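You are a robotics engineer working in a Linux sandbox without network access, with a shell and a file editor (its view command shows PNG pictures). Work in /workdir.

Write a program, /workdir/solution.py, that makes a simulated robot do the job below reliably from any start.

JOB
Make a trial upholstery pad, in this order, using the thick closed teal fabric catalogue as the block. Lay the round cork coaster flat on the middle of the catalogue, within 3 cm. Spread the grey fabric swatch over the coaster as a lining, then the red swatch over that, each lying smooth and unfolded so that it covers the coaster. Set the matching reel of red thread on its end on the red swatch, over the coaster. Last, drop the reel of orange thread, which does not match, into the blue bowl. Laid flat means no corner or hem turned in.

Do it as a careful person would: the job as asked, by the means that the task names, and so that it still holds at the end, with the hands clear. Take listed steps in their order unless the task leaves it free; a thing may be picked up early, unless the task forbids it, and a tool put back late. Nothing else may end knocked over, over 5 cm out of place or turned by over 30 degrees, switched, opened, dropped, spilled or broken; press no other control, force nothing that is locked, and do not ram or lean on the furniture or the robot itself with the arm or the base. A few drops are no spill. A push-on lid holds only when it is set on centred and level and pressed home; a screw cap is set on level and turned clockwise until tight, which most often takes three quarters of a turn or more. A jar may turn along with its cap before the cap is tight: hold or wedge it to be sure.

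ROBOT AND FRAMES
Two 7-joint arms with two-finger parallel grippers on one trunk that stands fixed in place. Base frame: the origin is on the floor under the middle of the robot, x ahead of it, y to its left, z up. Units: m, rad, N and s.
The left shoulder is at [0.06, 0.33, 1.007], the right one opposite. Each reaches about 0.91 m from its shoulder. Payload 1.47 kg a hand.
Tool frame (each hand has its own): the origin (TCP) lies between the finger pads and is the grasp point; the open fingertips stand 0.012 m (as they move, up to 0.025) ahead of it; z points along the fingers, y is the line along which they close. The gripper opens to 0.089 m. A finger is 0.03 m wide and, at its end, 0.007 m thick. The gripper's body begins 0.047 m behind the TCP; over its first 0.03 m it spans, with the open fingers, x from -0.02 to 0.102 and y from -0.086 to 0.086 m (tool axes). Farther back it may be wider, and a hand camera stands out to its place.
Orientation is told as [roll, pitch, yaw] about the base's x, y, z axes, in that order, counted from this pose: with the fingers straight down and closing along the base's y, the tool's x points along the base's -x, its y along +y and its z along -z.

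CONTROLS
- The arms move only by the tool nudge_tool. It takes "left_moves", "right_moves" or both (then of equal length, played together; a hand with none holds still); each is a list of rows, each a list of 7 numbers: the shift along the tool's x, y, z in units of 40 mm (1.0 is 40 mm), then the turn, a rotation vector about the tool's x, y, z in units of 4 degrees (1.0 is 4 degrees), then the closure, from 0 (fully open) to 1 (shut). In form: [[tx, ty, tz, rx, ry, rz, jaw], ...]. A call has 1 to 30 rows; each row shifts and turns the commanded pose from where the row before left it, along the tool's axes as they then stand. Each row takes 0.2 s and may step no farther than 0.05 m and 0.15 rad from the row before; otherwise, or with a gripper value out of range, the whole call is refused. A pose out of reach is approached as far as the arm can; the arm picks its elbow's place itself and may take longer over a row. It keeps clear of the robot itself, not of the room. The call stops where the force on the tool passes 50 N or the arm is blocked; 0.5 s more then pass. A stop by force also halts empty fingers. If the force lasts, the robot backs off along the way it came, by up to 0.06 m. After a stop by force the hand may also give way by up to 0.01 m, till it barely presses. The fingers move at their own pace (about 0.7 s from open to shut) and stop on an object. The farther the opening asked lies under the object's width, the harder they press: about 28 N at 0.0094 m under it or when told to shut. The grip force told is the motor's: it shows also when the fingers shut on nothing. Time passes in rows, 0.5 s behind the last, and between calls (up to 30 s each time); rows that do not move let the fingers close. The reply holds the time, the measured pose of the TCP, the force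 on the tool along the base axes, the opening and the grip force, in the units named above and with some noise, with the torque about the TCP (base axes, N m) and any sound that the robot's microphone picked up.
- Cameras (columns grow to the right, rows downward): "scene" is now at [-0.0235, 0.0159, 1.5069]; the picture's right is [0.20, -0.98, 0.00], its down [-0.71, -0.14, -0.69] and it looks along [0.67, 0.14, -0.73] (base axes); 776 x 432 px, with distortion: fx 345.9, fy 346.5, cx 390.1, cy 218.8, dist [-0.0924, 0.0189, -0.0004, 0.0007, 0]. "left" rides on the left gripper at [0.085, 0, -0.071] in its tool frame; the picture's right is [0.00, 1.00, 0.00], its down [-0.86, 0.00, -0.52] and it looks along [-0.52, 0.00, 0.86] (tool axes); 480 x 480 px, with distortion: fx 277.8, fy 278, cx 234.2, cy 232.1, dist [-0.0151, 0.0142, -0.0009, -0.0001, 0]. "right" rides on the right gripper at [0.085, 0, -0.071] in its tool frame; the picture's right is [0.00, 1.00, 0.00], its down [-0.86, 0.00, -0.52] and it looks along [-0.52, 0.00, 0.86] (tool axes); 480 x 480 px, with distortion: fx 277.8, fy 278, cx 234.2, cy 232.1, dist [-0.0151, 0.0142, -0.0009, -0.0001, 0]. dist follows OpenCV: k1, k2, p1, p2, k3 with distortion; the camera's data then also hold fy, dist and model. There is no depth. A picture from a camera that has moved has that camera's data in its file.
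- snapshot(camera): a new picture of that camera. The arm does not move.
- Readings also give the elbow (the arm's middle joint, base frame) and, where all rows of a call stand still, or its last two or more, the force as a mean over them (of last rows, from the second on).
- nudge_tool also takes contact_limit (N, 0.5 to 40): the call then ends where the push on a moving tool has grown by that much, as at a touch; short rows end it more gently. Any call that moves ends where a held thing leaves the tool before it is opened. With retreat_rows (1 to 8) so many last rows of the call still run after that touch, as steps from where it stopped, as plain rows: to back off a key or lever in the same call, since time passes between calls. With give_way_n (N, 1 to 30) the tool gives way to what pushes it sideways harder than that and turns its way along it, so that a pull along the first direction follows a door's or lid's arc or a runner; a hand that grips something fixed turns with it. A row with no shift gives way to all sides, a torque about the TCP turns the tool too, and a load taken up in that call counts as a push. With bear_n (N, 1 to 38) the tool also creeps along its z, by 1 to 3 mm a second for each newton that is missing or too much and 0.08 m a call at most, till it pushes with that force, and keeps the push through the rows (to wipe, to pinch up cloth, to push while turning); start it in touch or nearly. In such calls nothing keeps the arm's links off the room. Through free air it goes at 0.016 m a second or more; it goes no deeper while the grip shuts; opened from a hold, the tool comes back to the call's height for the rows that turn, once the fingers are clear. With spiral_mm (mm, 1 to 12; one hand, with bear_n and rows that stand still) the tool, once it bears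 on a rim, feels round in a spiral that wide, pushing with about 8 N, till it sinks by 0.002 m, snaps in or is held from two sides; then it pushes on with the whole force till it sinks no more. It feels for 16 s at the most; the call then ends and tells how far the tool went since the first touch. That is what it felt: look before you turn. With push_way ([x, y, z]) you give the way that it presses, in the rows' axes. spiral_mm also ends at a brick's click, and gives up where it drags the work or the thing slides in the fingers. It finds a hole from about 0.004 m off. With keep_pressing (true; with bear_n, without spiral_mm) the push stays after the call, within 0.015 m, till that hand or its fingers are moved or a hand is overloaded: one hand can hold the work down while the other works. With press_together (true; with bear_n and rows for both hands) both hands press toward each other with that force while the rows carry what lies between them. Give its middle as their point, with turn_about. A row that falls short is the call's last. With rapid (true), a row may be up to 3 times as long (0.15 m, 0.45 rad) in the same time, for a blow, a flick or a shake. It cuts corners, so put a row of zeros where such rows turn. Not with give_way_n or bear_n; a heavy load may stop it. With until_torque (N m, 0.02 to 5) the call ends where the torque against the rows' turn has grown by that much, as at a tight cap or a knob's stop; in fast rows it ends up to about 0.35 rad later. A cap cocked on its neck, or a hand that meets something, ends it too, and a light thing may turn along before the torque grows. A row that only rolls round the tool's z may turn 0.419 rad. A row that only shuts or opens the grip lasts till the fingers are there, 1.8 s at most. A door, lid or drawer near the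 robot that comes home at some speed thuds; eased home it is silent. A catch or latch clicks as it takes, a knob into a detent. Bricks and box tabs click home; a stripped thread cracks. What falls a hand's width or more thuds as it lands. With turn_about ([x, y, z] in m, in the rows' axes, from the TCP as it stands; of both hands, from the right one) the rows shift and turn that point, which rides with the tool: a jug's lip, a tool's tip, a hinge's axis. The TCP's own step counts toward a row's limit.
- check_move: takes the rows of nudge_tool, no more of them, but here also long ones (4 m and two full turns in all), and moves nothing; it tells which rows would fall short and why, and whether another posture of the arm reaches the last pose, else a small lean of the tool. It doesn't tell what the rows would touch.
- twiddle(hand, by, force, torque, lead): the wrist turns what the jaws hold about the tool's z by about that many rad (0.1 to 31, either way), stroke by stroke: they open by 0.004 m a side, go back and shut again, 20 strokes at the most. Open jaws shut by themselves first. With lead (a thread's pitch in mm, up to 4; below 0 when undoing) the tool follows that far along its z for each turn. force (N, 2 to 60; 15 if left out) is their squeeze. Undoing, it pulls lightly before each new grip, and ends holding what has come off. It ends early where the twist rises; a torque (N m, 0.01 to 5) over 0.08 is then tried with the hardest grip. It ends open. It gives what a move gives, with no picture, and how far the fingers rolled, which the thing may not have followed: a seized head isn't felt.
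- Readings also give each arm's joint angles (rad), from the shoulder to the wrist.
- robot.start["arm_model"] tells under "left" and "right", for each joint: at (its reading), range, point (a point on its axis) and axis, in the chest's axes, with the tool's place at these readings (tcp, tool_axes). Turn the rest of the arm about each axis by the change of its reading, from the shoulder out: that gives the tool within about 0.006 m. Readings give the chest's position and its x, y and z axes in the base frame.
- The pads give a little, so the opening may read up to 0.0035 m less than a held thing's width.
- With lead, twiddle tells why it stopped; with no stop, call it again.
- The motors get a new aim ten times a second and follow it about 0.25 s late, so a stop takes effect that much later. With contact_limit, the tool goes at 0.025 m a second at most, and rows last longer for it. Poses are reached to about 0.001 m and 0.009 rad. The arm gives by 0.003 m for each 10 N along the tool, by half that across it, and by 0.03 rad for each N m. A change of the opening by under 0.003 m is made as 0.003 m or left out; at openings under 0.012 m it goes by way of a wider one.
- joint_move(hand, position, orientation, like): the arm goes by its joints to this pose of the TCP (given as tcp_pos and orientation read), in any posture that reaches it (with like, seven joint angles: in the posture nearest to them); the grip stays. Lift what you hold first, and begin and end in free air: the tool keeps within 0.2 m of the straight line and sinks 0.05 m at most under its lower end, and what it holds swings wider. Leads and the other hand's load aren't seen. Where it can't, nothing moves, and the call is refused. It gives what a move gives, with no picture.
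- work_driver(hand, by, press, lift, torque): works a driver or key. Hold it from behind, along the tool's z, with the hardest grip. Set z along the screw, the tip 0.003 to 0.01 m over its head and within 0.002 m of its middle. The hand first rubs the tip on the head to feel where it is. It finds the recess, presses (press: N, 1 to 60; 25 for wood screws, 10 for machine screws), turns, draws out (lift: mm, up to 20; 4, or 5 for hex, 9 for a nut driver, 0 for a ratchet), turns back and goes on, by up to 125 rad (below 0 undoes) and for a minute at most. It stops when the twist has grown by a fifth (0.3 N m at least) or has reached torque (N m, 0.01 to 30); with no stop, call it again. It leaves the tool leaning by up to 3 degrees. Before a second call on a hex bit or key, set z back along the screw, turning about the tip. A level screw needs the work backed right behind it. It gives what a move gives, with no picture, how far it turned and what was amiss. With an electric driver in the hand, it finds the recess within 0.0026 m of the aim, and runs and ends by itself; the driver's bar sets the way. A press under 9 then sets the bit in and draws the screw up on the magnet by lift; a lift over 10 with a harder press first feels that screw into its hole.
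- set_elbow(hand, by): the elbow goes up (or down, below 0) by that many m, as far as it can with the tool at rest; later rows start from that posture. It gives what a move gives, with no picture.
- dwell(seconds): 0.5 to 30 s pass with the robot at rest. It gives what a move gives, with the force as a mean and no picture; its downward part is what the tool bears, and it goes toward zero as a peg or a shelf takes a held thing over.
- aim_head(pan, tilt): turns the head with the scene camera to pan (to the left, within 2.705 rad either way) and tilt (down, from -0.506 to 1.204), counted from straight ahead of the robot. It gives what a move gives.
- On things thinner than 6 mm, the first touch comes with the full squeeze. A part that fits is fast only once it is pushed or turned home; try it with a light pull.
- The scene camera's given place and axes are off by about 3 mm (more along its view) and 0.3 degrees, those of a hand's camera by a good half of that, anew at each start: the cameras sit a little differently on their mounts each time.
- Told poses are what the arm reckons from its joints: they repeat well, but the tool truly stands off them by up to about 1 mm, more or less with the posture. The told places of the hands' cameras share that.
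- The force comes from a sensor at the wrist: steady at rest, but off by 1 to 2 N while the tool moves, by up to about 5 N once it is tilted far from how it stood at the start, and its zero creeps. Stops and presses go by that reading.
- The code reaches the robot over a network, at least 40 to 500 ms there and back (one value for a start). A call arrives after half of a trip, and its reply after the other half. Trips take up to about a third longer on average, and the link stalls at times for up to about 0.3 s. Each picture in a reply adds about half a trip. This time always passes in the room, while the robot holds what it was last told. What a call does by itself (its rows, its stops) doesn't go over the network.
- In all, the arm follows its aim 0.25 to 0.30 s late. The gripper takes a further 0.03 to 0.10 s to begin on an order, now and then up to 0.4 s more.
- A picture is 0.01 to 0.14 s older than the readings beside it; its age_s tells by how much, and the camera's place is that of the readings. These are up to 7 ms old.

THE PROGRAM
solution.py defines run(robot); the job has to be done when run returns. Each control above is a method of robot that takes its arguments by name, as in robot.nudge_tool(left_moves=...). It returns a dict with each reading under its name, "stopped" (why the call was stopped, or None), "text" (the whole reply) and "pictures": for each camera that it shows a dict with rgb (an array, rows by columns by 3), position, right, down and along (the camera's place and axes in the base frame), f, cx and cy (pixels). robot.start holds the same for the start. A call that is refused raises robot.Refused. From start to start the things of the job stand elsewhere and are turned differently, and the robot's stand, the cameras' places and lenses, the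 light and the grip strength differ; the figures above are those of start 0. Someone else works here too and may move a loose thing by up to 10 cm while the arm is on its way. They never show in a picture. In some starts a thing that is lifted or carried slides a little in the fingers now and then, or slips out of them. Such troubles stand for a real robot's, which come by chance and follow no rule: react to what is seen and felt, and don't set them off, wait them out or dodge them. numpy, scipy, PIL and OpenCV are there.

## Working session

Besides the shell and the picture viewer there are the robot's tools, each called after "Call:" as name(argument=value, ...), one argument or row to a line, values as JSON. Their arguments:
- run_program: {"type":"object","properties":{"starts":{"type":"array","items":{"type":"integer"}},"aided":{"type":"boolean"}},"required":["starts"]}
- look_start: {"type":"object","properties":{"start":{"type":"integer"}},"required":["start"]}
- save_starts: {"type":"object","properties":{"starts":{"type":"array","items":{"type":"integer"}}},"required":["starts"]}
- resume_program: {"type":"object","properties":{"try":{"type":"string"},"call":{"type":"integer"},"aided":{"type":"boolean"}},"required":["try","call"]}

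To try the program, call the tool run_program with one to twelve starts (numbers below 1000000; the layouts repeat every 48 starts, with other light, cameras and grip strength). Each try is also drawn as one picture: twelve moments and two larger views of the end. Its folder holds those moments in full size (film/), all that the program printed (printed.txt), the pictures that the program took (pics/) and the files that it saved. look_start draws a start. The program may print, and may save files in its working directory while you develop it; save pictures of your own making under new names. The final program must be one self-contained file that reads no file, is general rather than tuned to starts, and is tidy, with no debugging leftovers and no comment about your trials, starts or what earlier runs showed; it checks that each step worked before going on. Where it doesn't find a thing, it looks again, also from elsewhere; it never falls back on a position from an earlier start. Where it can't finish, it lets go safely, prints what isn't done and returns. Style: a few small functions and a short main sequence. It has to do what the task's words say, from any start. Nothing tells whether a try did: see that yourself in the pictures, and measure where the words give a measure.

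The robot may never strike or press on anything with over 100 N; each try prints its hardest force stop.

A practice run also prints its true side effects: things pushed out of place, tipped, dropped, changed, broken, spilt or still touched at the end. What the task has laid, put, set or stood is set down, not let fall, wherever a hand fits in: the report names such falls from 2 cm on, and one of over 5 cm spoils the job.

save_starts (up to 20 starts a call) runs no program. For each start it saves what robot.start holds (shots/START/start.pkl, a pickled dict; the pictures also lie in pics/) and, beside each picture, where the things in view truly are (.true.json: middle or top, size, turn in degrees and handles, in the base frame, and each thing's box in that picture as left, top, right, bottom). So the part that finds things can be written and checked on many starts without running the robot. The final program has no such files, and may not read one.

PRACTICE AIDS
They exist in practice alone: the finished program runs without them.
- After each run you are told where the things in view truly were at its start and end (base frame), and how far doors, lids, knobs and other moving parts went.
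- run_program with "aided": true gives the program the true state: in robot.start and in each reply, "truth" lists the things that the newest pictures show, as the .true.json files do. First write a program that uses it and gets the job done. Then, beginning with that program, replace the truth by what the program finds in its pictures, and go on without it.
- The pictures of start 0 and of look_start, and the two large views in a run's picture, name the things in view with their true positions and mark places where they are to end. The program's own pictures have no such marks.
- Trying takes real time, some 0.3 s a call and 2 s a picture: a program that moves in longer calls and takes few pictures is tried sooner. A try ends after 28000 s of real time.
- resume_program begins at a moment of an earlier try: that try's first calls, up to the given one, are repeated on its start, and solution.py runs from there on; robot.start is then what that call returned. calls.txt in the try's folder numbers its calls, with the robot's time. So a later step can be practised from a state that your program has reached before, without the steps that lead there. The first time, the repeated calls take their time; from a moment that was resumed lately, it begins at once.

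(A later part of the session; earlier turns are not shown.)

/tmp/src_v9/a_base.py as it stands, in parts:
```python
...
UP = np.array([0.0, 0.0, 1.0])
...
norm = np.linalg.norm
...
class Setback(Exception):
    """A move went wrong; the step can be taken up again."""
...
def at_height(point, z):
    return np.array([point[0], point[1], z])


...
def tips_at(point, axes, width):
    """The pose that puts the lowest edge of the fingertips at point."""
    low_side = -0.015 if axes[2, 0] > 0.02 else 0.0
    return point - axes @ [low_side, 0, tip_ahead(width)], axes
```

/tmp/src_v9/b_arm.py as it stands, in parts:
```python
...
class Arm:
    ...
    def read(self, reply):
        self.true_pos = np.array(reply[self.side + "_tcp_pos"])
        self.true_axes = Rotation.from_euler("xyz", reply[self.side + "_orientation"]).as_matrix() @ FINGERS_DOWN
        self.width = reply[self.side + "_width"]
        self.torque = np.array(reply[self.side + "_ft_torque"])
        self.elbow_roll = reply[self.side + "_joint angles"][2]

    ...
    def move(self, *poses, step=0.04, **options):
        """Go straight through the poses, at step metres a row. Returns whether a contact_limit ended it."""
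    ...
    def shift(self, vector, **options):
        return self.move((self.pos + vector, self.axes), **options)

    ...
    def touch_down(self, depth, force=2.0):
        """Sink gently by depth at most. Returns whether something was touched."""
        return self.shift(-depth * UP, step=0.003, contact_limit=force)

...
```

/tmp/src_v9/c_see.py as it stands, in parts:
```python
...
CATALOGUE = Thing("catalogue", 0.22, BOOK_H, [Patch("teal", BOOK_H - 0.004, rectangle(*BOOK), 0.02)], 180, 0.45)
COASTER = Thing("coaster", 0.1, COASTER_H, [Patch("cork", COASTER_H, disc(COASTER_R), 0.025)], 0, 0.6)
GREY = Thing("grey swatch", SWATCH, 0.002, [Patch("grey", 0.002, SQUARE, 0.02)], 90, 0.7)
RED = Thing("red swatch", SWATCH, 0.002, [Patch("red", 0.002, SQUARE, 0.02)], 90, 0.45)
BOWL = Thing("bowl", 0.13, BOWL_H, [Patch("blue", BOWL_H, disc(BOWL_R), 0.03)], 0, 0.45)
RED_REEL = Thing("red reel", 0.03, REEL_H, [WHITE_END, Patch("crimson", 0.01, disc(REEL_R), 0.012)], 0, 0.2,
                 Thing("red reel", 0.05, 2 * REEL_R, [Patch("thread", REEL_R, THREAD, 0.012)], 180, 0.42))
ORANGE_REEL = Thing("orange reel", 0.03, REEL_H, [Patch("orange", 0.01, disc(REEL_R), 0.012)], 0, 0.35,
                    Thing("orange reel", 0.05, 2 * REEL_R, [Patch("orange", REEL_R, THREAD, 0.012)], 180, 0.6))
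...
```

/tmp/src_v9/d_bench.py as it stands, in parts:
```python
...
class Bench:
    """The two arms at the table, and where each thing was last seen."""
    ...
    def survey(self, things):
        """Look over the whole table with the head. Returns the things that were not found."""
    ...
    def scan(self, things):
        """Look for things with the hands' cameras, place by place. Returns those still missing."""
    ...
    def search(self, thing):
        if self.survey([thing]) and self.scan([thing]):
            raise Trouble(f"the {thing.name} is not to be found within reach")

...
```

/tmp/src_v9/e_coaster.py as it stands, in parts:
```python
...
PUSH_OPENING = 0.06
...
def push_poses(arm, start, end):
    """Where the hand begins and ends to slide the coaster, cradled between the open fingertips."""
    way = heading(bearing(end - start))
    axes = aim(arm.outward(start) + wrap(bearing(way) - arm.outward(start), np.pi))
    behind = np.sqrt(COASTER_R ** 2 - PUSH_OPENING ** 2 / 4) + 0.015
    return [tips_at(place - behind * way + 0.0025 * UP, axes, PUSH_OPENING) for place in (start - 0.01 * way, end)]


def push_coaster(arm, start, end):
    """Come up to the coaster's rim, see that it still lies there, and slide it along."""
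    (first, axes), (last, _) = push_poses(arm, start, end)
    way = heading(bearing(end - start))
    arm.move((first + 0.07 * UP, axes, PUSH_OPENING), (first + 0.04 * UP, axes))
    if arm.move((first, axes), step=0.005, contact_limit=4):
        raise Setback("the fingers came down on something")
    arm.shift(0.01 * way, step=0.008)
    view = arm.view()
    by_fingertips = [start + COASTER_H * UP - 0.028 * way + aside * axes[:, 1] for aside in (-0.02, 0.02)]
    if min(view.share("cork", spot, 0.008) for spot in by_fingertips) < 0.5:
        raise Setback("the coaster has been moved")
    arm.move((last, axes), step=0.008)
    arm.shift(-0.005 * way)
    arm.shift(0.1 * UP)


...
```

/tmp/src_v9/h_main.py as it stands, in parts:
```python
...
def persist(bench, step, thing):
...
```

```bash
cd /workdir; cat src/d_bench.py src/h_main.py; cat dev/x9.py; cat dev/harness.py
```

```text
# ---------------------------------------------------------------- keeping track of the table

def outline_of_hand(opening):
    """Points on the fingers, their linkage, the camera and the wrist, in the tool's frame."""
    half = opening / 2
    parts = [((-0.015, 0.015), half + 0.007, tip_ahead(opening)), ((-0.015, 0.015), half + 0.015, -0.01),
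             ((-0.02, 0.02), half + 0.05, -0.045), ((-0.02, 0.102), 0.03, -0.047),
             ((-0.06, -0.04), 0.04, -0.075), ((-0.06, 0.05), 0.04, -0.125), ((-0.13, 0.05), 0.05, -0.25)]
    return np.array([[x, y * k, z] for xs, y, z in parts for x in np.linspace(*xs, 5) for k in (-1, -0.5, 0.5, 1)])


class Bench:
    """The two arms at the table, and where each thing was last seen."""

    def __init__(self, robot):
        self.robot = robot
        self.arms = self.left, self.right = Arm(robot, "left"), Arm(robot, "right")
        self.ahead = robot.start["head pan, tilt"][0]
        self.seen, self.first_seen = {}, {}
        self.latest_view = None
        self.parked = set()
        self.misses, self.creases = [], []
        self.coaster_offset = np.zeros(3)

    def park(self, arm):
        if arm not in self.parked:
            arm.rise()
            arm.swing_round(self.ahead + arm.sign * rad(70))
            self.parked.add(arm)

    def bring(self, arm, target):
        """Have this arm alone over the table."""
        self.park(self.right if arm is self.left else self.left)
        if arm in self.parked or abs(arm.elbow_roll) > 0.6 or abs(arm.axes[2, 1]) > 0.5:
            if arm not in self.parked:
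                arm.rise()
            arm.swing_round(arm.outward(target))
            self.parked.discard(arm)

    def nearest_arm(self, point):
        return min(self.arms, key=lambda arm: gap(point, arm.shoulder))

    def outside(self, thing, points):
        """How far points lie outside a thing's outline, seen from above."""
        at, turn, _ = self.seen[thing.name]
        along, across = (points - at) @ heading(turn), (points - at) @ heading(turn + np.pi / 2)
        return thing.patches[0].outline(along, across)

    def over(self, thing, point, margin=0.0):
        return thing.name in self.seen and self.outside(thing, point) < margin

    def ground(self, point):
        """The place on the table or the catalogue that lies under a point."""
        return at_height(point, TABLE + BOOK_H * self.over(CATALOGUE, point))

    def footing(self, point):
        """The same, but on top of the finished pad where that is in the way."""
        return self.ground(point) + (COASTER_H + 0.002) * UP * self.over(COASTER, point, 0.012)

    def clearance(self, points, ignore=()):
        """The least distance of the points from the things that stand on the table."""
        things = [t for t in (CATALOGUE, BOWL, RED_REEL, ORANGE_REEL) if t.name in self.seen and t not in ignore]
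        return min((np.maximum(self.outside(t, points), points[:, 2] - self.seen[t.name].at[2] - t.height).min()
                    for t in things), default=1.0)

    def merit(self, arm, poses, opening, ignore=()):
        """Zero for poses that are well in range, natural and clear of everything; less otherwise."""
        points = np.vstack([pos + outline_of_hand(opening) @ axes.T for pos, axes in poses])
        twist = max(abs(arm.twist(*pose)) for pose in poses)
        slack = min(arm.slack(*pose) for pose in poses)
        return (min(slack - 0.03, 0) + 4 * min(slack, 0) + 3 * min(self.clearance(points, ignore) - 0.015, 0)
                - 0.005 * twist - 0.1 * max(twist - rad(100), 0))

    def note(self, view, thing, near, reach):
        """Find a thing in a view, on whatever it rests, and remember it."""
        reel = thing.name.endswith("reel")
        found = view.find(thing._replace(least_score=thing.least_score / 2), near, reach, self.ahead)
        if found:
            rest = self.footing(found.at) if reel else self.ground(found.at)
            found = view.find(thing, found.at if thing in (CATALOGUE, BOWL) else rest, 0.04, self.ahead)
        if found and 0.2 < gap(found.at, self.nearest_arm(found.at).shoulder) < (0.86 if reel else 0.95):
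            self.seen[thing.name] = found
            return found
        return thing.toppled and self.note(view, thing.toppled, near, reach)

    def expect(self, thing, place):
        """Remember where to look for a thing that has been handled."""
        self.seen[thing.name] = Sighting(self.ground(place), self.ahead, 0.0)

    def view(self, arm, target, height):
        self.bring(arm, target)
        arm.move(arm.view_pose(target, height))
        self.latest_view = arm.view()
        return self.latest_view

    def survey(self, things):
        """Look over the whole table with the head. Returns the things that were not found."""
        for arm in self.arms:
            self.park(arm)
        self.robot.aim_head(pan=self.ahead, tilt=0.85)
        view = View(self.robot.snapshot(camera="scene")["pictures"]["scene"])
        middle = at_height(0.6 * heading(self.ahead), TABLE)
        return [thing for thing in things if not self.note(view, thing, middle, 0.7)]

    def scan(self, things):
        """Look for things with the hands' cameras, place by place. Returns those still missing."""
        for across, along in (0.3, 0.55), (0.2, 0.75), (0.0, 0.5), (-0.1, 0.75), (-0.3, 0.5), (-0.5, 0.6):
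            if things:
                spot = at_height(along * heading(self.ahead) + across * heading(self.ahead + np.pi / 2), TABLE)
                view = self.view(self.nearest_arm(spot), spot, 0.42)
                things = [thing for thing in things if not self.note(view, thing, spot, 0.4)]
        return things

    def search(self, thing):
        if self.survey([thing]) and self.scan([thing]):
            raise Trouble(f"the {thing.name} is not to be found within reach")

    def where(self, thing):
        if thing.name not in self.seen:
            self.search(thing)
        return self.seen[thing.name].at

    def locate(self, thing, arm):
        """A fresh sighting from right above the thing. If the head is misled twice, the hands' cameras search."""
        for attempt in range(6):
            last = self.where(thing)
            found = self.note(self.view(arm, last, 0.21 + thing.height + thing.size / 2), thing, last, 0.2)
            if found and gap(found.at, last) < 0.04:
                self.first_seen.setdefault(thing.name, found)
                return found
            if not found:
                del self.seen[thing.name]
                if attempt % 2:
                    self.scan([thing])
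        raise Trouble(f"the {thing.name} cannot be made out")

    def glance(self, thing, arm):
        """Look past the fingers from close by. Returns how far the thing has been moved since it was last seen."""
        last = self.seen[thing.name]
        half_hidden = thing._replace(turns=min(thing.turns, 60), least_score=min(thing.least_score, 0.5))
        found = arm.view(unseen=0.5).find(half_hidden, last.at, 0.13, last.turn)
        if not found or gap(found.at, last.at) < 0.015:
            return np.zeros(3)
        self.seen[thing.name] = found
        return found.at - last.at

    def pad(self, arm):
        """The middle of the coaster's top, once it lies on the catalogue."""
        self.expect(COASTER, self.locate(CATALOGUE, arm).at + self.coaster_offset)
        return self.where(COASTER) + COASTER_H * UP

    def free_hands(self, thing):
        """After a setback: set down whatever is still held, rise clear and note where the thing was left."""
        for arm in set(self.arms) - self.parked:
            self.expect(thing, arm.pos)
            with suppress(Setback):
                if arm.opening < 0.001 < arm.width:
                    arm.touch_down(arm.pos[2] - TABLE)
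            with suppress(Setback):
                arm.let_go()


# ---------------------------------------------------------------- the job

# Each step looks first and returns True if it sees its work done; else it does one round of work.
STEPS = [("lay the coaster on the catalogue", lay_coaster, COASTER),
         ("spread the grey swatch", spread, GREY),
         ("spread the red swatch", spread, RED),
         ("stand the red reel on the pad", stand_reel, RED_REEL),
         ("drop the orange reel into the bowl", drop_reel, ORANGE_REEL)]


def persist(bench, step, thing):
    for _ in range(16):
        try:
            if step(bench, thing):
                return
        except (Setback, bench.robot.Refused):
            bench.free_hands(thing)
    raise Trouble(f"the {thing.name} does not come to its place")


def run(robot):
    bench, to_do = Bench(robot), list(STEPS)
    try:
        bench.scan(bench.survey([CATALOGUE, COASTER, GREY, RED, RED_REEL, ORANGE_REEL, BOWL]))
        while to_do:
            persist(bench, *to_do[0][1:])
            del to_do[0]
    except (Trouble, Setback, robot.Refused) as trouble:
        print(f"Stopped: {trouble}. Not done: {'; '.join(name for name, *_ in to_do)}.")
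    for arm in bench.arms:
        with suppress(Setback, robot.Refused):
            bench.park(arm)

def _experiment(robot):
    bench = Bench(robot)
    bench.scan(bench.survey([CATALOGUE, COASTER, GREY, RED, RED_REEL, ORANGE_REEL, BOWL]))
    with suppress(Setback): lay_coaster(bench, COASTER)
def _verdict(robot): pass


# ======== development harness (not part of the final program)
import json as _json, pickle as _pickle, time as _time, traceback as _tb
np.set_printoptions(precision=3, suppress=True, linewidth=200)
_run = run
_LOG = open('log.txt', 'w')
_state = {'truth': [], 't': 0, 'n': 0, 'views': []}
def _log(*a):
    print(f"[{_state['n']:3d} {_state['t']:6.1f}]", *a, file=_LOG); _LOG.flush()
_NAMES = {'catalogue': 'fabric catalogue', 'coaster': 'coaster', 'grey swatch': 'fabric swatch', 'red swatch': 'fabric swatch', 'bowl': 'slop bowl',
          'red reel': 'thread spool', 'orange reel': 'thread spool', "reel's hole": 'thread spool'}
class _Spy:
    def __init__(s, robot): s._r = robot; s.start = robot.start; s.Refused = robot.Refused
    def __getattr__(s, name):
        def call(**kw):
            _state['n'] += 1
            try: r = getattr(s._r, name)(**kw)
            except s.Refused as e:
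                _log('REFUSED', name, str(e)[:300]); raise
            _state['t'] = r.get('t', _state['t'])
            if name == 'snapshot':
                _state['truth'] = r.get('truth', [])
                p = dict(r['pictures'][kw['camera']]); p['rgb'] = cv2.imencode('.png', p['rgb'])[1]
                _state['views'].append((_state['n'], kw['camera'], p, _state['truth'], r.get(kw['camera'] + '_width')))
            extra = [l for l in r['text'].split('\n') if not l.startswith(('t:', 'left_', 'right_', 'chest', 'head pan', 'taken', 'left joints', 'right joints')) and 'changed by as much' not in l]
            side = kw.get('hand') or ('left' if 'left_moves' in kw else 'right' if 'right_moves' in kw else None)
            if side:
                opt = {k: v for k, v in kw.items() if k in ('contact_limit', 'bear_n')}
                if opt or _state.get('phase') == 'reach_for_hem': opt['T'] = np.array(r[side + '_ft_torque'])
                _log(' ', name[:5], side[0], np.array(r[side + '_tcp_pos']), 'w', r[side + '_width'], 'F', np.round(r[side + '_contact_force'], 1), 'q', np.round(r[side + '_joint angles'], 1), 'el', round(r[side + '_elbow'][2], 2), opt or '', ('!! ' + ' | '.join(extra)[:260]) if extra else '')
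            return r
        return call
_find = View.find
def _spy_find(self, thing, near, reach, facing=0.0):
    f = _find(self, thing._replace(least_score=0), near, reach, facing)
    ts = [t for t in _state['truth'] if t['name'] == _NAMES.get(thing.name) and 'centre' in t]
    note = ''
    if ts:
        t = min(ts, key=lambda t: gap(t['centre'], f.at))
        note = f"err {np.round((f.at - t['centre'])[:2] * 1000)} " + ' '.join(f'{k}={t[k]}' for k in ('centre', 'tilt', 'lies_open', 'top_z') if k in t)
    _log('SEE', thing.name, f'{f.score:.2f}', 'ok' if f.score >= thing.least_score else 'NO', f.at, f'{np.degrees(f.turn):.0f}', note)
    return f if f.score >= thing.least_score else None
View.find = _spy_find
def _trace(name):
    fn = globals()[name]
    def wrapped(*a, **k):
        _log('>>', name, a[2].name if name == 'persist' else ''); _state['phase'] = name
        outer = _state.get('step')
        if name == 'persist': _state['step'] = a[2].name
        try: out = fn(*a, **k)
        except (Setback, Trouble) as e:
            _log('<< RAISED', name, repr(e)); raise
        if name == 'persist': _state['step'] = outer
        if name == 'grasp': _log('<< grip lean', round(np.degrees(attitude(out.axes)[1])), 'twist', round(np.degrees(a[0].twist(out.point, out.axes))), 'w', a[0].width, 'top', out.top)
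        if isinstance(out, (bool, np.bool_)): _log('<<', name, out)
        return out
    globals()[name] = wrapped
for _n in ('reach_for_hem push_coaster drag_coaster scoop_coaster set_coaster_down pinch_up drape drape_over_coaster release_and_pat lies_open peel_off put_back take_reel take_toppled_reel take_upturned_reel upper_end grasp carry_reel persist' + ' ' + globals().get('_EXTRA', '')).split():
    if _n in globals(): _trace(_n)
def _verdict_full(robot):
    robot.aim_head(pan=robot.start['head pan, tilt'][0], tilt=0.85); robot.snapshot(camera='scene')
    T = _state['truth']; P = lambda t: np.array(t.get('centre', t.get('top')))
    last = lambda name: [t for v in _state['views'] for t in v[3] if t['name'] == name][-1]
    book, co, bowl = P(last('fabric catalogue')), P(last('coaster')), P(last('slop bowl'))
    out = f'coaster {gap(book, co) * 1000:.0f}'; ok = gap(book, co) < 0.025
    sw = sorted((t for t in T if t['name'] == 'fabric swatch' and gap(P(t), co) < 0.07), key=lambda t: P(t)[2]); ok &= len(sw) == 2
    for t in sw:
        c = np.array(t['own_corners'])[:, :2]; e = np.roll(c, -1, 0) - c; d = co[:2] - c
        m = (abs(e[:, 0] * d[:, 1] - e[:, 1] * d[:, 0]) / norm(e, axis=1)).min() - 0.05
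        out += f" | margin {m * 1000:.0f} open {t['lies_open']} top {t['top_z']}"; ok &= m > 0 and t['lies_open'] > 0.97
    sp = [t for t in T if t['name'] == 'thread spool'] + [t for v in _state['views'][-2:-1] for t in v[3] if t['name'] == 'thread spool']
    r = min(sp, key=lambda t: gap(P(t), co)); o = min(sp, key=lambda t: gap(P(t), bowl))
    out += f" | reel {gap(P(r), co) * 1000:.0f} tilt {r['tilt']} | bowl {gap(P(o), bowl) * 1000:.0f}"; ok &= gap(P(r), co) < 0.025 and r['tilt'] < 5 and gap(P(o), bowl) < 0.05
    text = open('log.txt').read()
    _log('VERDICT', 'GOOD' if ok else 'BAD', out, '| setbacks', text.count('RAISED'), 'slips', text.count('): the held thing left the tool; the commanded pose is now the measured one\')'), 'drapes', text.count('>> drape '), 'pinches', text.count('>> pinch_up'))
def run(robot):
    try: globals().get('_experiment', _run)(_Spy(robot))
    except Exception:
        _log(_tb.format_exc()); print(_tb.format_exc()[-600:])
    try: globals().get("_verdict", _verdict_full)(_Spy(robot))
    except Exception: _log(_tb.format_exc())
    _pickle.dump(_state['views'], open('views.pkl', 'wb'))
```

```bash
cd /workdir; cat runs/071_start172/calls.txt | head -50 | cut -c1-200; head -60 runs/071_start172/log.txt | cut -c1-220
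```

```text
1 3.6 s joint_move
2 7.7 s joint_move
3 9.2 s aim_head
4 9.7 s snapshot
5 16.5 s joint_move
6 19.4 s joint_move
7 21.2 s nudge_tool
8 21.6 s snapshot
9 25.3 s nudge_tool
10 25.8 s snapshot
11 28.5 s nudge_tool
12 28.9 s snapshot
13 31.4 s nudge_tool
14 31.8 s snapshot
15 34.1 s nudge_tool
16 34.6 s snapshot
17 37.5 s nudge_tool
18 40.4 s nudge_tool
19 41.8 s nudge_tool
20 42.2 s snapshot
21 47.5 s nudge_tool
22 48.7 s nudge_tool
23 50.3 s nudge_tool
24 52.9 s nudge_tool
25 53.4 s snapshot
26 56.6 s nudge_tool
27 57.1 s snapshot
28 59.7 s nudge_tool
29 60.1 s snapshot
30 63.1 s nudge_tool
31 66.7 s nudge_tool
32 68.0 s nudge_tool
33 68.5 s snapshot
34 72.2 s nudge_tool
35 73.3 s nudge_tool
36 74.9 s nudge_tool
37 77.5 s nudge_tool
38 78.0 s snapshot
39 81.2 s nudge_tool
40 81.6 s snapshot
41 83.2 s nudge_tool
42 83.7 s snapshot
43 86.4 s nudge_tool
44 89.2 s nudge_tool
45 90.5 s nudge_tool
46 91.0 s snapshot
47 93.6 s nudge_tool
48 94.8 s nudge_tool
49 96.3 s nudge_tool
50 99.7 s nudge_tool
[  1    3.6]   joint l [0.113 0.707 1.08 ] w 0.0888 F [0.3 0.  0.4] q [-1.4 -0.5 -0.   2.2 -0.   1.2  0. ] el 1.29  
[  2    7.7]   joint r [ 0.261 -0.652  1.08 ] w 0.0888 F [ 0.  -0.2  0.3] q [-1.  -0.5 -0.   2.2 -0.   1.2  0. ] el 1.29  
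[  4    9.2] SEE catalogue 0.86 ok [0.582 0.158 0.75 ] 53 err [ 8. 12.] centre=[0.574, 0.146, 0.764] tilt=0
[  4    9.2] SEE catalogue 0.86 ok [0.582 0.158 0.75 ] 53 err [ 8. 12.] centre=[0.574, 0.146, 0.764] tilt=0
[  4    9.2] SEE coaster 0.63 ok [0.659 0.394 0.75 ] 12 err [-2.  9.] centre=[0.661, 0.385, 0.753] tilt=0
[  4    9.2] SEE coaster 0.63 ok [0.659 0.394 0.75 ] 12 err [-2.  9.] centre=[0.661, 0.385, 0.753] tilt=0
[  4    9.2] SEE grey swatch 0.91 ok [0.803 0.052 0.75 ] 1 err [ 7. 13.] centre=[0.796, 0.039, 0.751] lies_open=1.0 top_z=0.752
[  4    9.2] SEE grey swatch 0.91 ok [0.803 0.052 0.75 ] 1 err [ 7. 13.] centre=[0.796, 0.039, 0.751] lies_open=1.0 top_z=0.752
[  4    9.2] SEE red swatch 0.71 ok [ 0.802 -0.108  0.75 ] -3 err [ 6. 13.] centre=[0.796, -0.121, 0.751] lies_open=1.0 top_z=0.752
[  4    9.2] SEE red swatch 0.71 ok [ 0.802 -0.108  0.75 ] -3 err [ 6. 13.] centre=[0.796, -0.121, 0.751] lies_open=1.0 top_z=0.752
[  4    9.2] SEE red reel 0.50 ok [ 0.467 -0.372  0.75 ] 12 err [ 4. 11.] centre=[0.463, -0.383, 0.771] tilt=0
[  4    9.2] SEE red reel 0.50 ok [ 0.467 -0.372  0.75 ] 12 err [ 4. 11.] centre=[0.463, -0.383, 0.771] tilt=0
[  4    9.2] SEE orange reel 0.65 ok [ 0.501 -0.216  0.75 ] 12 err [ 5. 11.] centre=[0.496, -0.227, 0.771] tilt=0
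[  4    9.2] SEE orange reel 0.65 ok [ 0.501 -0.216  0.75 ] 12 err [ 5. 11.] centre=[0.496, -0.227, 0.771] tilt=0
[  4    9.2] SEE bowl 0.90 ok [ 0.624 -0.239  0.75 ] 12 err [ 2. 12.] centre=[0.622, -0.251, 0.793] tilt=0
[  4    9.2] SEE bowl 0.90 ok [ 0.624 -0.239  0.75 ] 12 err [ 2. 12.] centre=[0.622, -0.251, 0.793] tilt=0
[  4    9.2] >> persist coaster
[  5   16.5]   joint l [0.382 0.531 1.079] w 0.0888 F [0.2 0.  0.5] q [-0.6 -0.5 -0.   2.2  0.   1.2 -0. ] el 1.29  
[  6   19.4]   joint l [0.421 0.211 1.08 ] w 0.0888 F [-0.5 -0.5  0.2] q [ 0.3 -0.5  0.   2.2  0.   1.2 -0. ] el 1.29  
[  7   21.2]   nudge l [0.489 0.19  1.001] w 0.0888 F [ 0.  -0.3  0.3] q [ 0.3 -0.3  0.   2.4  0.   0.7 -0. ] el 1.3  
[  8   21.2] SEE catalogue 0.91 ok [0.576 0.144 0.75 ] 54 err [ 2. -2.] centre=[0.574, 0.146, 0.764] tilt=0
[  8   21.2] SEE catalogue 0.91 ok [0.576 0.144 0.75 ] 54 err [ 2. -2.] centre=[0.574, 0.146, 0.764] tilt=0
[  9   25.3]   nudge l [0.562 0.384 0.916] w 0.0888 F [ 0.1 -0.3  0.4] q [ 0.1 -0.  -0.2  2.4 -0.   0.3  0. ] el 1.3  
[ 10   25.3] SEE coaster 0.92 ok [0.661 0.384 0.75 ] 12 err [-0. -1.] centre=[0.661, 0.385, 0.753] tilt=0
[ 10   25.3] SEE coaster 0.92 ok [0.661 0.384 0.75 ] 12 err [-0. -1.] centre=[0.661, 0.385, 0.753] tilt=0
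[ 11   28.5]   nudge l [0.453 0.454 1.075] w 0.0888 F [ 0.  -0.2  0.1] q [-0.1 -0.5 -0.2  2.3 -0.1  1.   0.1] el 1.29  
[ 12   28.5] SEE table corner 0.92 ok [0.443 0.472 0.75 ] -0 
[ 13   31.4]   nudge l [0.466 0.407 0.957] w 0.0888 F [-0.2  0.2  0.6] q [-0.  -0.4 -0.2  2.6 -0.1  0.7  0.1] el 1.3  
[ 14   31.4] SEE table corner 0.88 ok [0.443 0.47  0.75 ] -0 
[ 15   34.1]   nudge l [0.564 0.375 0.916] w 0.0888 F [0.2 0.  0.3] q [ 0.1 -0.  -0.2  2.4 -0.   0.3  0. ] el 1.3  
[ 16   34.1] SEE coaster 0.91 ok [0.661 0.384 0.75 ] 12 err [-0. -1.] centre=[0.661, 0.385, 0.753] tilt=0
[ 16   34.1] SEE coaster 0.91 ok [0.661 0.384 0.75 ] 12 err [-0. -1.] centre=[0.661, 0.385, 0.753] tilt=0
[ 16   34.1] >> push_coaster 
[ 17   37.5]   nudge l [0.721 0.356 0.816] w 0.0601 F [ 0.1 -0.4  1. ] q [ 0.   0.8 -0.1  1.3  0.1  1.  -0.5] el 1.17  
[ 18   40.4]   nudge l [0.72  0.356 0.775] w 0.0601 F [-0.2 -0.4  0.6] q [ 0.   0.9 -0.1  1.3  0.1  1.  -0.5] el 1.15 {'contact_limit': 4, 'T': array([ 0.06, -0.04,  0.  ])} 
[ 19   41.8]   nudge l [0.711 0.36  0.775] w 0.0601 F [-0.5 -0.3 -0.1] q [ 0.   0.8 -0.1  1.4  0.1  0.9 -0.5] el 1.16  
[ 21   47.5]   nudge l [0.574 0.425 0.776] w 0.0605 F [ 1.8 -0.7  3.1] q [-0.1  0.5 -0.1  2.   0.1  0.7 -0.7] el 1.25  
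[ 22   48.7]   nudge l [0.577 0.424 0.776] w 0.0601 F [-2.   0.6  5.4] q [-0.1  0.5 -0.1  2.   0.1  0.7 -0.7] el 1.24  
[ 23   50.3]   nudge l [0.578 0.423 0.874] w 0.0601 F [ 0.1 -0.2  0.5] q [-0.1  0.3 -0.1  2.   0.   0.9 -0.7] el 1.27  
[ 24   52.9]   nudge l [0.484 0.177 1.002] w 0.0601 F [-0.2 -0.2  0.3] q [ 0.2 -0.3  0.2  2.4  0.1  0.7 -0.1] el 1.3  
[ 25   52.9] SEE catalogue 0.89 ok [0.576 0.144 0.75 ] 54 err [ 2. -2.] centre=[0.574, 0.146, 0.764] tilt=0
[ 25   52.9] SEE catalogue 0.89 ok [0.576 0.144 0.75 ] 54 err [ 2. -2.] centre=[0.574, 0.146, 0.764] tilt=0
[ 26   56.6]   nudge l [0.452 0.431 0.924] w 0.0601 F [ 0.3 -0.2  0.3] q [-0.2 -0.3 -0.1  2.6 -0.   0.6  0. ] el 1.3  
[ 27   56.6] SEE coaster 0.63 ok [0.605 0.41  0.75 ] 12 err [-4. -0.] centre=[0.609, 0.41, 0.753] tilt=0
[ 27   56.6] SEE coaster 0.63 ok [0.605 0.41  0.75 ] 12 err [-4. -0.] centre=[0.609, 0.41, 0.753] tilt=0
[ 28   59.7]   nudge l [0.519 0.397 0.92 ] w 0.0601 F [ 0.3 -0.1  0.5] q [-0.1 -0.2 -0.   2.5 -0.   0.4  0. ] el 1.3  
[ 29   59.7] SEE coaster 0.93 ok [0.61 0.41 0.75] 12 err [ 1. -0.] centre=[0.609, 0.41, 0.753] tilt=0
[ 29   59.7] SEE coaster 0.93 ok [0.61 0.41 0.75] 12 err [ 1. -0.] centre=[0.609, 0.41, 0.753] tilt=0
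[ 29   59.7] >> push_coaster 
[ 30   63.1]   nudge l [0.668 0.382 0.814] w 0.0601 F [ 0.1 -0.4  0.3] q [-0.1  0.6  0.   1.6 -0.   0.9 -0.5] el 1.21  
[ 31   66.7]   nudge l [0.669 0.383 0.775] w 0.0601 F [-0.1 -0.3  0.5] q [-0.1  0.7  0.   1.6 -0.   0.8 -0.5] el 1.2 {'contact_limit': 4, 'T': array([0.05, 0.  , 0.01])} 
[ 32   68.0]   nudge l [0.661 0.387 0.775] w 0.0601 F [ 0.2 -0.5  0.2] q [-0.1  0.7  0.   1.7 -0.   0.8 -0.5] el 1.2  
[ 34   72.2]   nudge l [0.573 0.426 0.776] w 0.0605 F [ 2.3 -1.4  5.1] q [-0.2  0.5 -0.   2.   0.   0.7 -0.6] el 1.25  
[ 35   73.3]   nudge l [0.576 0.426 0.776] w 0.0605 F [-1.9  0.5  5.7] q [-0.2  0.5 -0.   2.   0.   0.7 -0.6] el 1.25  
[ 36   74.9]   nudge l [0.577 0.424 0.875] w 0.0601 F [ 0.3 -0.1  0.9] q [-0.2  0.3 -0.   2.   0.   0.9 -0.6] el 1.27  
[ 37   77.5]   nudge l [0.485 0.177 1.   ] w 0.0601 F [0.1 0.2 0. ] q [ 0.1 -0.3  0.3  2.4  0.1  0.7 -0.1] el 1.3  
[ 38   77.5] SEE catalogue 0.89 ok [0.576 0.144 0.75 ] 54 err [ 2. -2.] centre=[0.574, 0.146, 0.764] tilt=0
[ 38   77.5] SEE catalogue 0.89 ok [0.576 0.144 0.75 ] 54 err [ 2. -2.] centre=[0.574, 0.146, 0.764] tilt=0
[ 39   81.2]   nudge l [0.454 0.43  0.921] w 0.0601 F [ 0.1 -0.3  0.7] q [-0.3 -0.3  0.   2.6  0.   0.6 -0. ] el 1.3  
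[ 40   81.2] SEE coaster 0.95 ok [0.562 0.436 0.75 ] 12 err [ 1. -1.] centre=[0.561, 0.437, 0.753] tilt=0
```

```bash
cd /workdir; for d in runs/0[4-7]*; do if [ -f $d/log.txt ]; then n=$(grep -c '>> push_coaster' $d/log.txt); if [ $n -ge 3 ]; then echo $d $n; fi; fi; done; echo; python3 - <<'E'
import glob,re,collections
c=collections.Counter()
for f in glob.glob('runs/0[4-7]*/log.txt'):
    t=open(f).read()
    if '>> scoop_coaster' in t: c[t.count('>> push_coaster')]+=1
print(sorted(c.items()))
E
```

```text
runs/041_start103 3
runs/041_start107 3
runs/043_start114 3
runs/050_start154 3
runs/051_start103 3
runs/053_start146 3
runs/064_start161 4
runs/071_start172 6
runs/071_start173 3

[(1, 70), (2, 13), (3, 7), (4, 1), (6, 1)]
```

```bash
cd /workdir; python3 - <<'E'
import glob,re
import numpy as np
rows=[]
for f in sorted(glob.glob('runs/0[5-7]*/log.txt')):
    L=open(f).read().split('\n')
    for i,l in enumerate(L):
        if '>> push_coaster' in l:
            seg=[x for x in L[i+1:i+8] if 'nudge' in x]
            if len(seg)<5 or any('RAISED' in x for x in L[i+1:i+6]): continue
            def p(x):
                m=re.search(r'nudge . \[(.*?)\] w (\S+) F \[(.*?)\]',x); return np.array(m[1].split(),float),np.array(m[3].split(),float)
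            try:
                a,fa=p(seg[1]); b,fb=p(seg[3]); c,fc=p(seg[4])
            except Exception as e: continue
            rows.append((f[5:17],a[2],b[2],round(fb[2]-fa[2],1),round(fc[2]-fa[2],1),round(float(np.hypot(*(a[:2]-[.06,.33]))),2),round(float(np.linalg.norm(a-b)),2)))
print(len(rows))
bad=[r for r in rows if r[4]>1.5]
print(len(bad))
for r in bad: print(r)
import collections
print(collections.Counter(r[1] for r in rows))
print(collections.Counter(r[1] for r in bad))
E
```

```text
64
13
('050_start149', np.float64(0.775), np.float64(0.777), np.float64(2.7), np.float64(3.3), 0.62, 0.18)
('051_start103', np.float64(0.775), np.float64(0.776), np.float64(6.3), np.float64(6.8), 0.64, 0.23)
('051_start103', np.float64(0.775), np.float64(0.776), np.float64(2.2), np.float64(2.7), 0.57, 0.05)
('053_start107', np.float64(0.775), np.float64(0.777), np.float64(5.1), np.float64(6.4), 0.65, 0.12)
('053_start146', np.float64(0.774), np.float64(0.777), np.float64(5.0), np.float64(4.7), 0.56, 0.21)
('064_start161', np.float64(0.775), np.float64(0.777), np.float64(5.4), np.float64(7.8), 0.67, 0.14)
('064_start161', np.float64(0.776), np.float64(0.777), np.float64(2.0), np.float64(3.2), 0.62, 0.07)
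('064_start167', np.float64(0.775), np.float64(0.777), np.float64(4.3), np.float64(4.7), 0.56, 0.06)
('071_start172', np.float64(0.775), np.float64(0.776), np.float64(2.5), np.float64(4.8), 0.66, 0.16)
('071_start172', np.float64(0.775), np.float64(0.776), np.float64(4.6), np.float64(5.2), 0.61, 0.11)
('071_start172', np.float64(0.775), np.float64(0.776), np.float64(1.6), np.float64(4.1), 0.57, 0.05)
('071_start172', np.float64(0.776), np.float64(0.776), np.float64(1.5), np.float64(3.9), 0.56, 0.04)
('071_start173', np.float64(0.775), np.float64(0.777), np.float64(5.7), np.float64(7.4), 0.56, 0.17)
Counter({np.float64(0.774): 36, np.float64(0.775): 18, np.float64(0.773): 5, np.float64(0.776): 4, np.float64(0.777): 1})
Counter({np.float64(0.775): 10, np.float64(0.776): 2, np.float64(0.774): 1})
```

```bash
cd /workdir; python3 - <<'E'
p='src/e_coaster.py'
s=open(p).read()
s=s.replace('''    return [tips_at(place - behind * way + 0.0025 * UP, axes, PUSH_OPENING) for place in (start - 0.01 * way, end)]''','''    return [tips_at(place - behind * way, axes, PUSH_OPENING) for place in (start - 0.01 * way, end)]''')
s=s.replace('''    """Come up to the coaster's rim, see that it still lies there, and slide it along."""''','''    """Feel for the surface behind the coaster, see that it still lies there, and slide it along by its rim."""''')
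s=s.replace('''    if arm.move((first, axes), step=0.005, contact_limit=4):
        raise Setback("the fingers came down on something")
    arm.shift(0.01 * way, step=0.008)
''','''    arm.touch_down(0.044, force=3.0)
    if arm.pos[2] > first[2] + 0.004:
        raise Setback("the fingers came down on something")
    arm.shift(0.01 * way + 0.001 * UP, step=0.008)
''')
s=s.replace('''    arm.move((last, axes), step=0.008)
    arm.shift(-0.005 * way)''','''    arm.move((at_height(last, arm.pos[2]), axes), step=0.008)
    arm.shift(-0.005 * way)''')
open(p,'w').write(s)
E
cat > dev/x10.py <<'E'

def _experiment(robot):
    bench = Bench(robot)
    bench.scan(bench.survey([CATALOGUE, COASTER, GREY, RED, RED_REEL, ORANGE_REEL, BOWL]))
    persist(bench, lay_coaster, COASTER)
def _verdict(robot): pass
E
./build.sh dev dev/x10.py; diff /tmp/src_v9/e_coaster.py src/e_coaster.py
```

```text
29c29
<     return [tips_at(place - behind * way + 0.0025 * UP, axes, PUSH_OPENING) for place in (start - 0.01 * way, end)]
---
>     return [tips_at(place - behind * way, axes, PUSH_OPENING) for place in (start - 0.01 * way, end)]
33c33
<     """Come up to the coaster's rim, see that it still lies there, and slide it along."""
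---
>     """Feel for the surface behind the coaster, see that it still lies there, and slide it along by its rim."""
37c37,38
<     if arm.move((first, axes), step=0.005, contact_limit=4):
---
>     arm.touch_down(0.044, force=3.0)
>     if arm.pos[2] > first[2] + 0.004:
39c40
<     arm.shift(0.01 * way, step=0.008)
---
>     arm.shift(0.01 * way + 0.001 * UP, step=0.008)
44c45
<     arm.move((last, axes), step=0.008)
---
>     arm.move((at_height(last, arm.pos[2]), axes), step=0.008)
```

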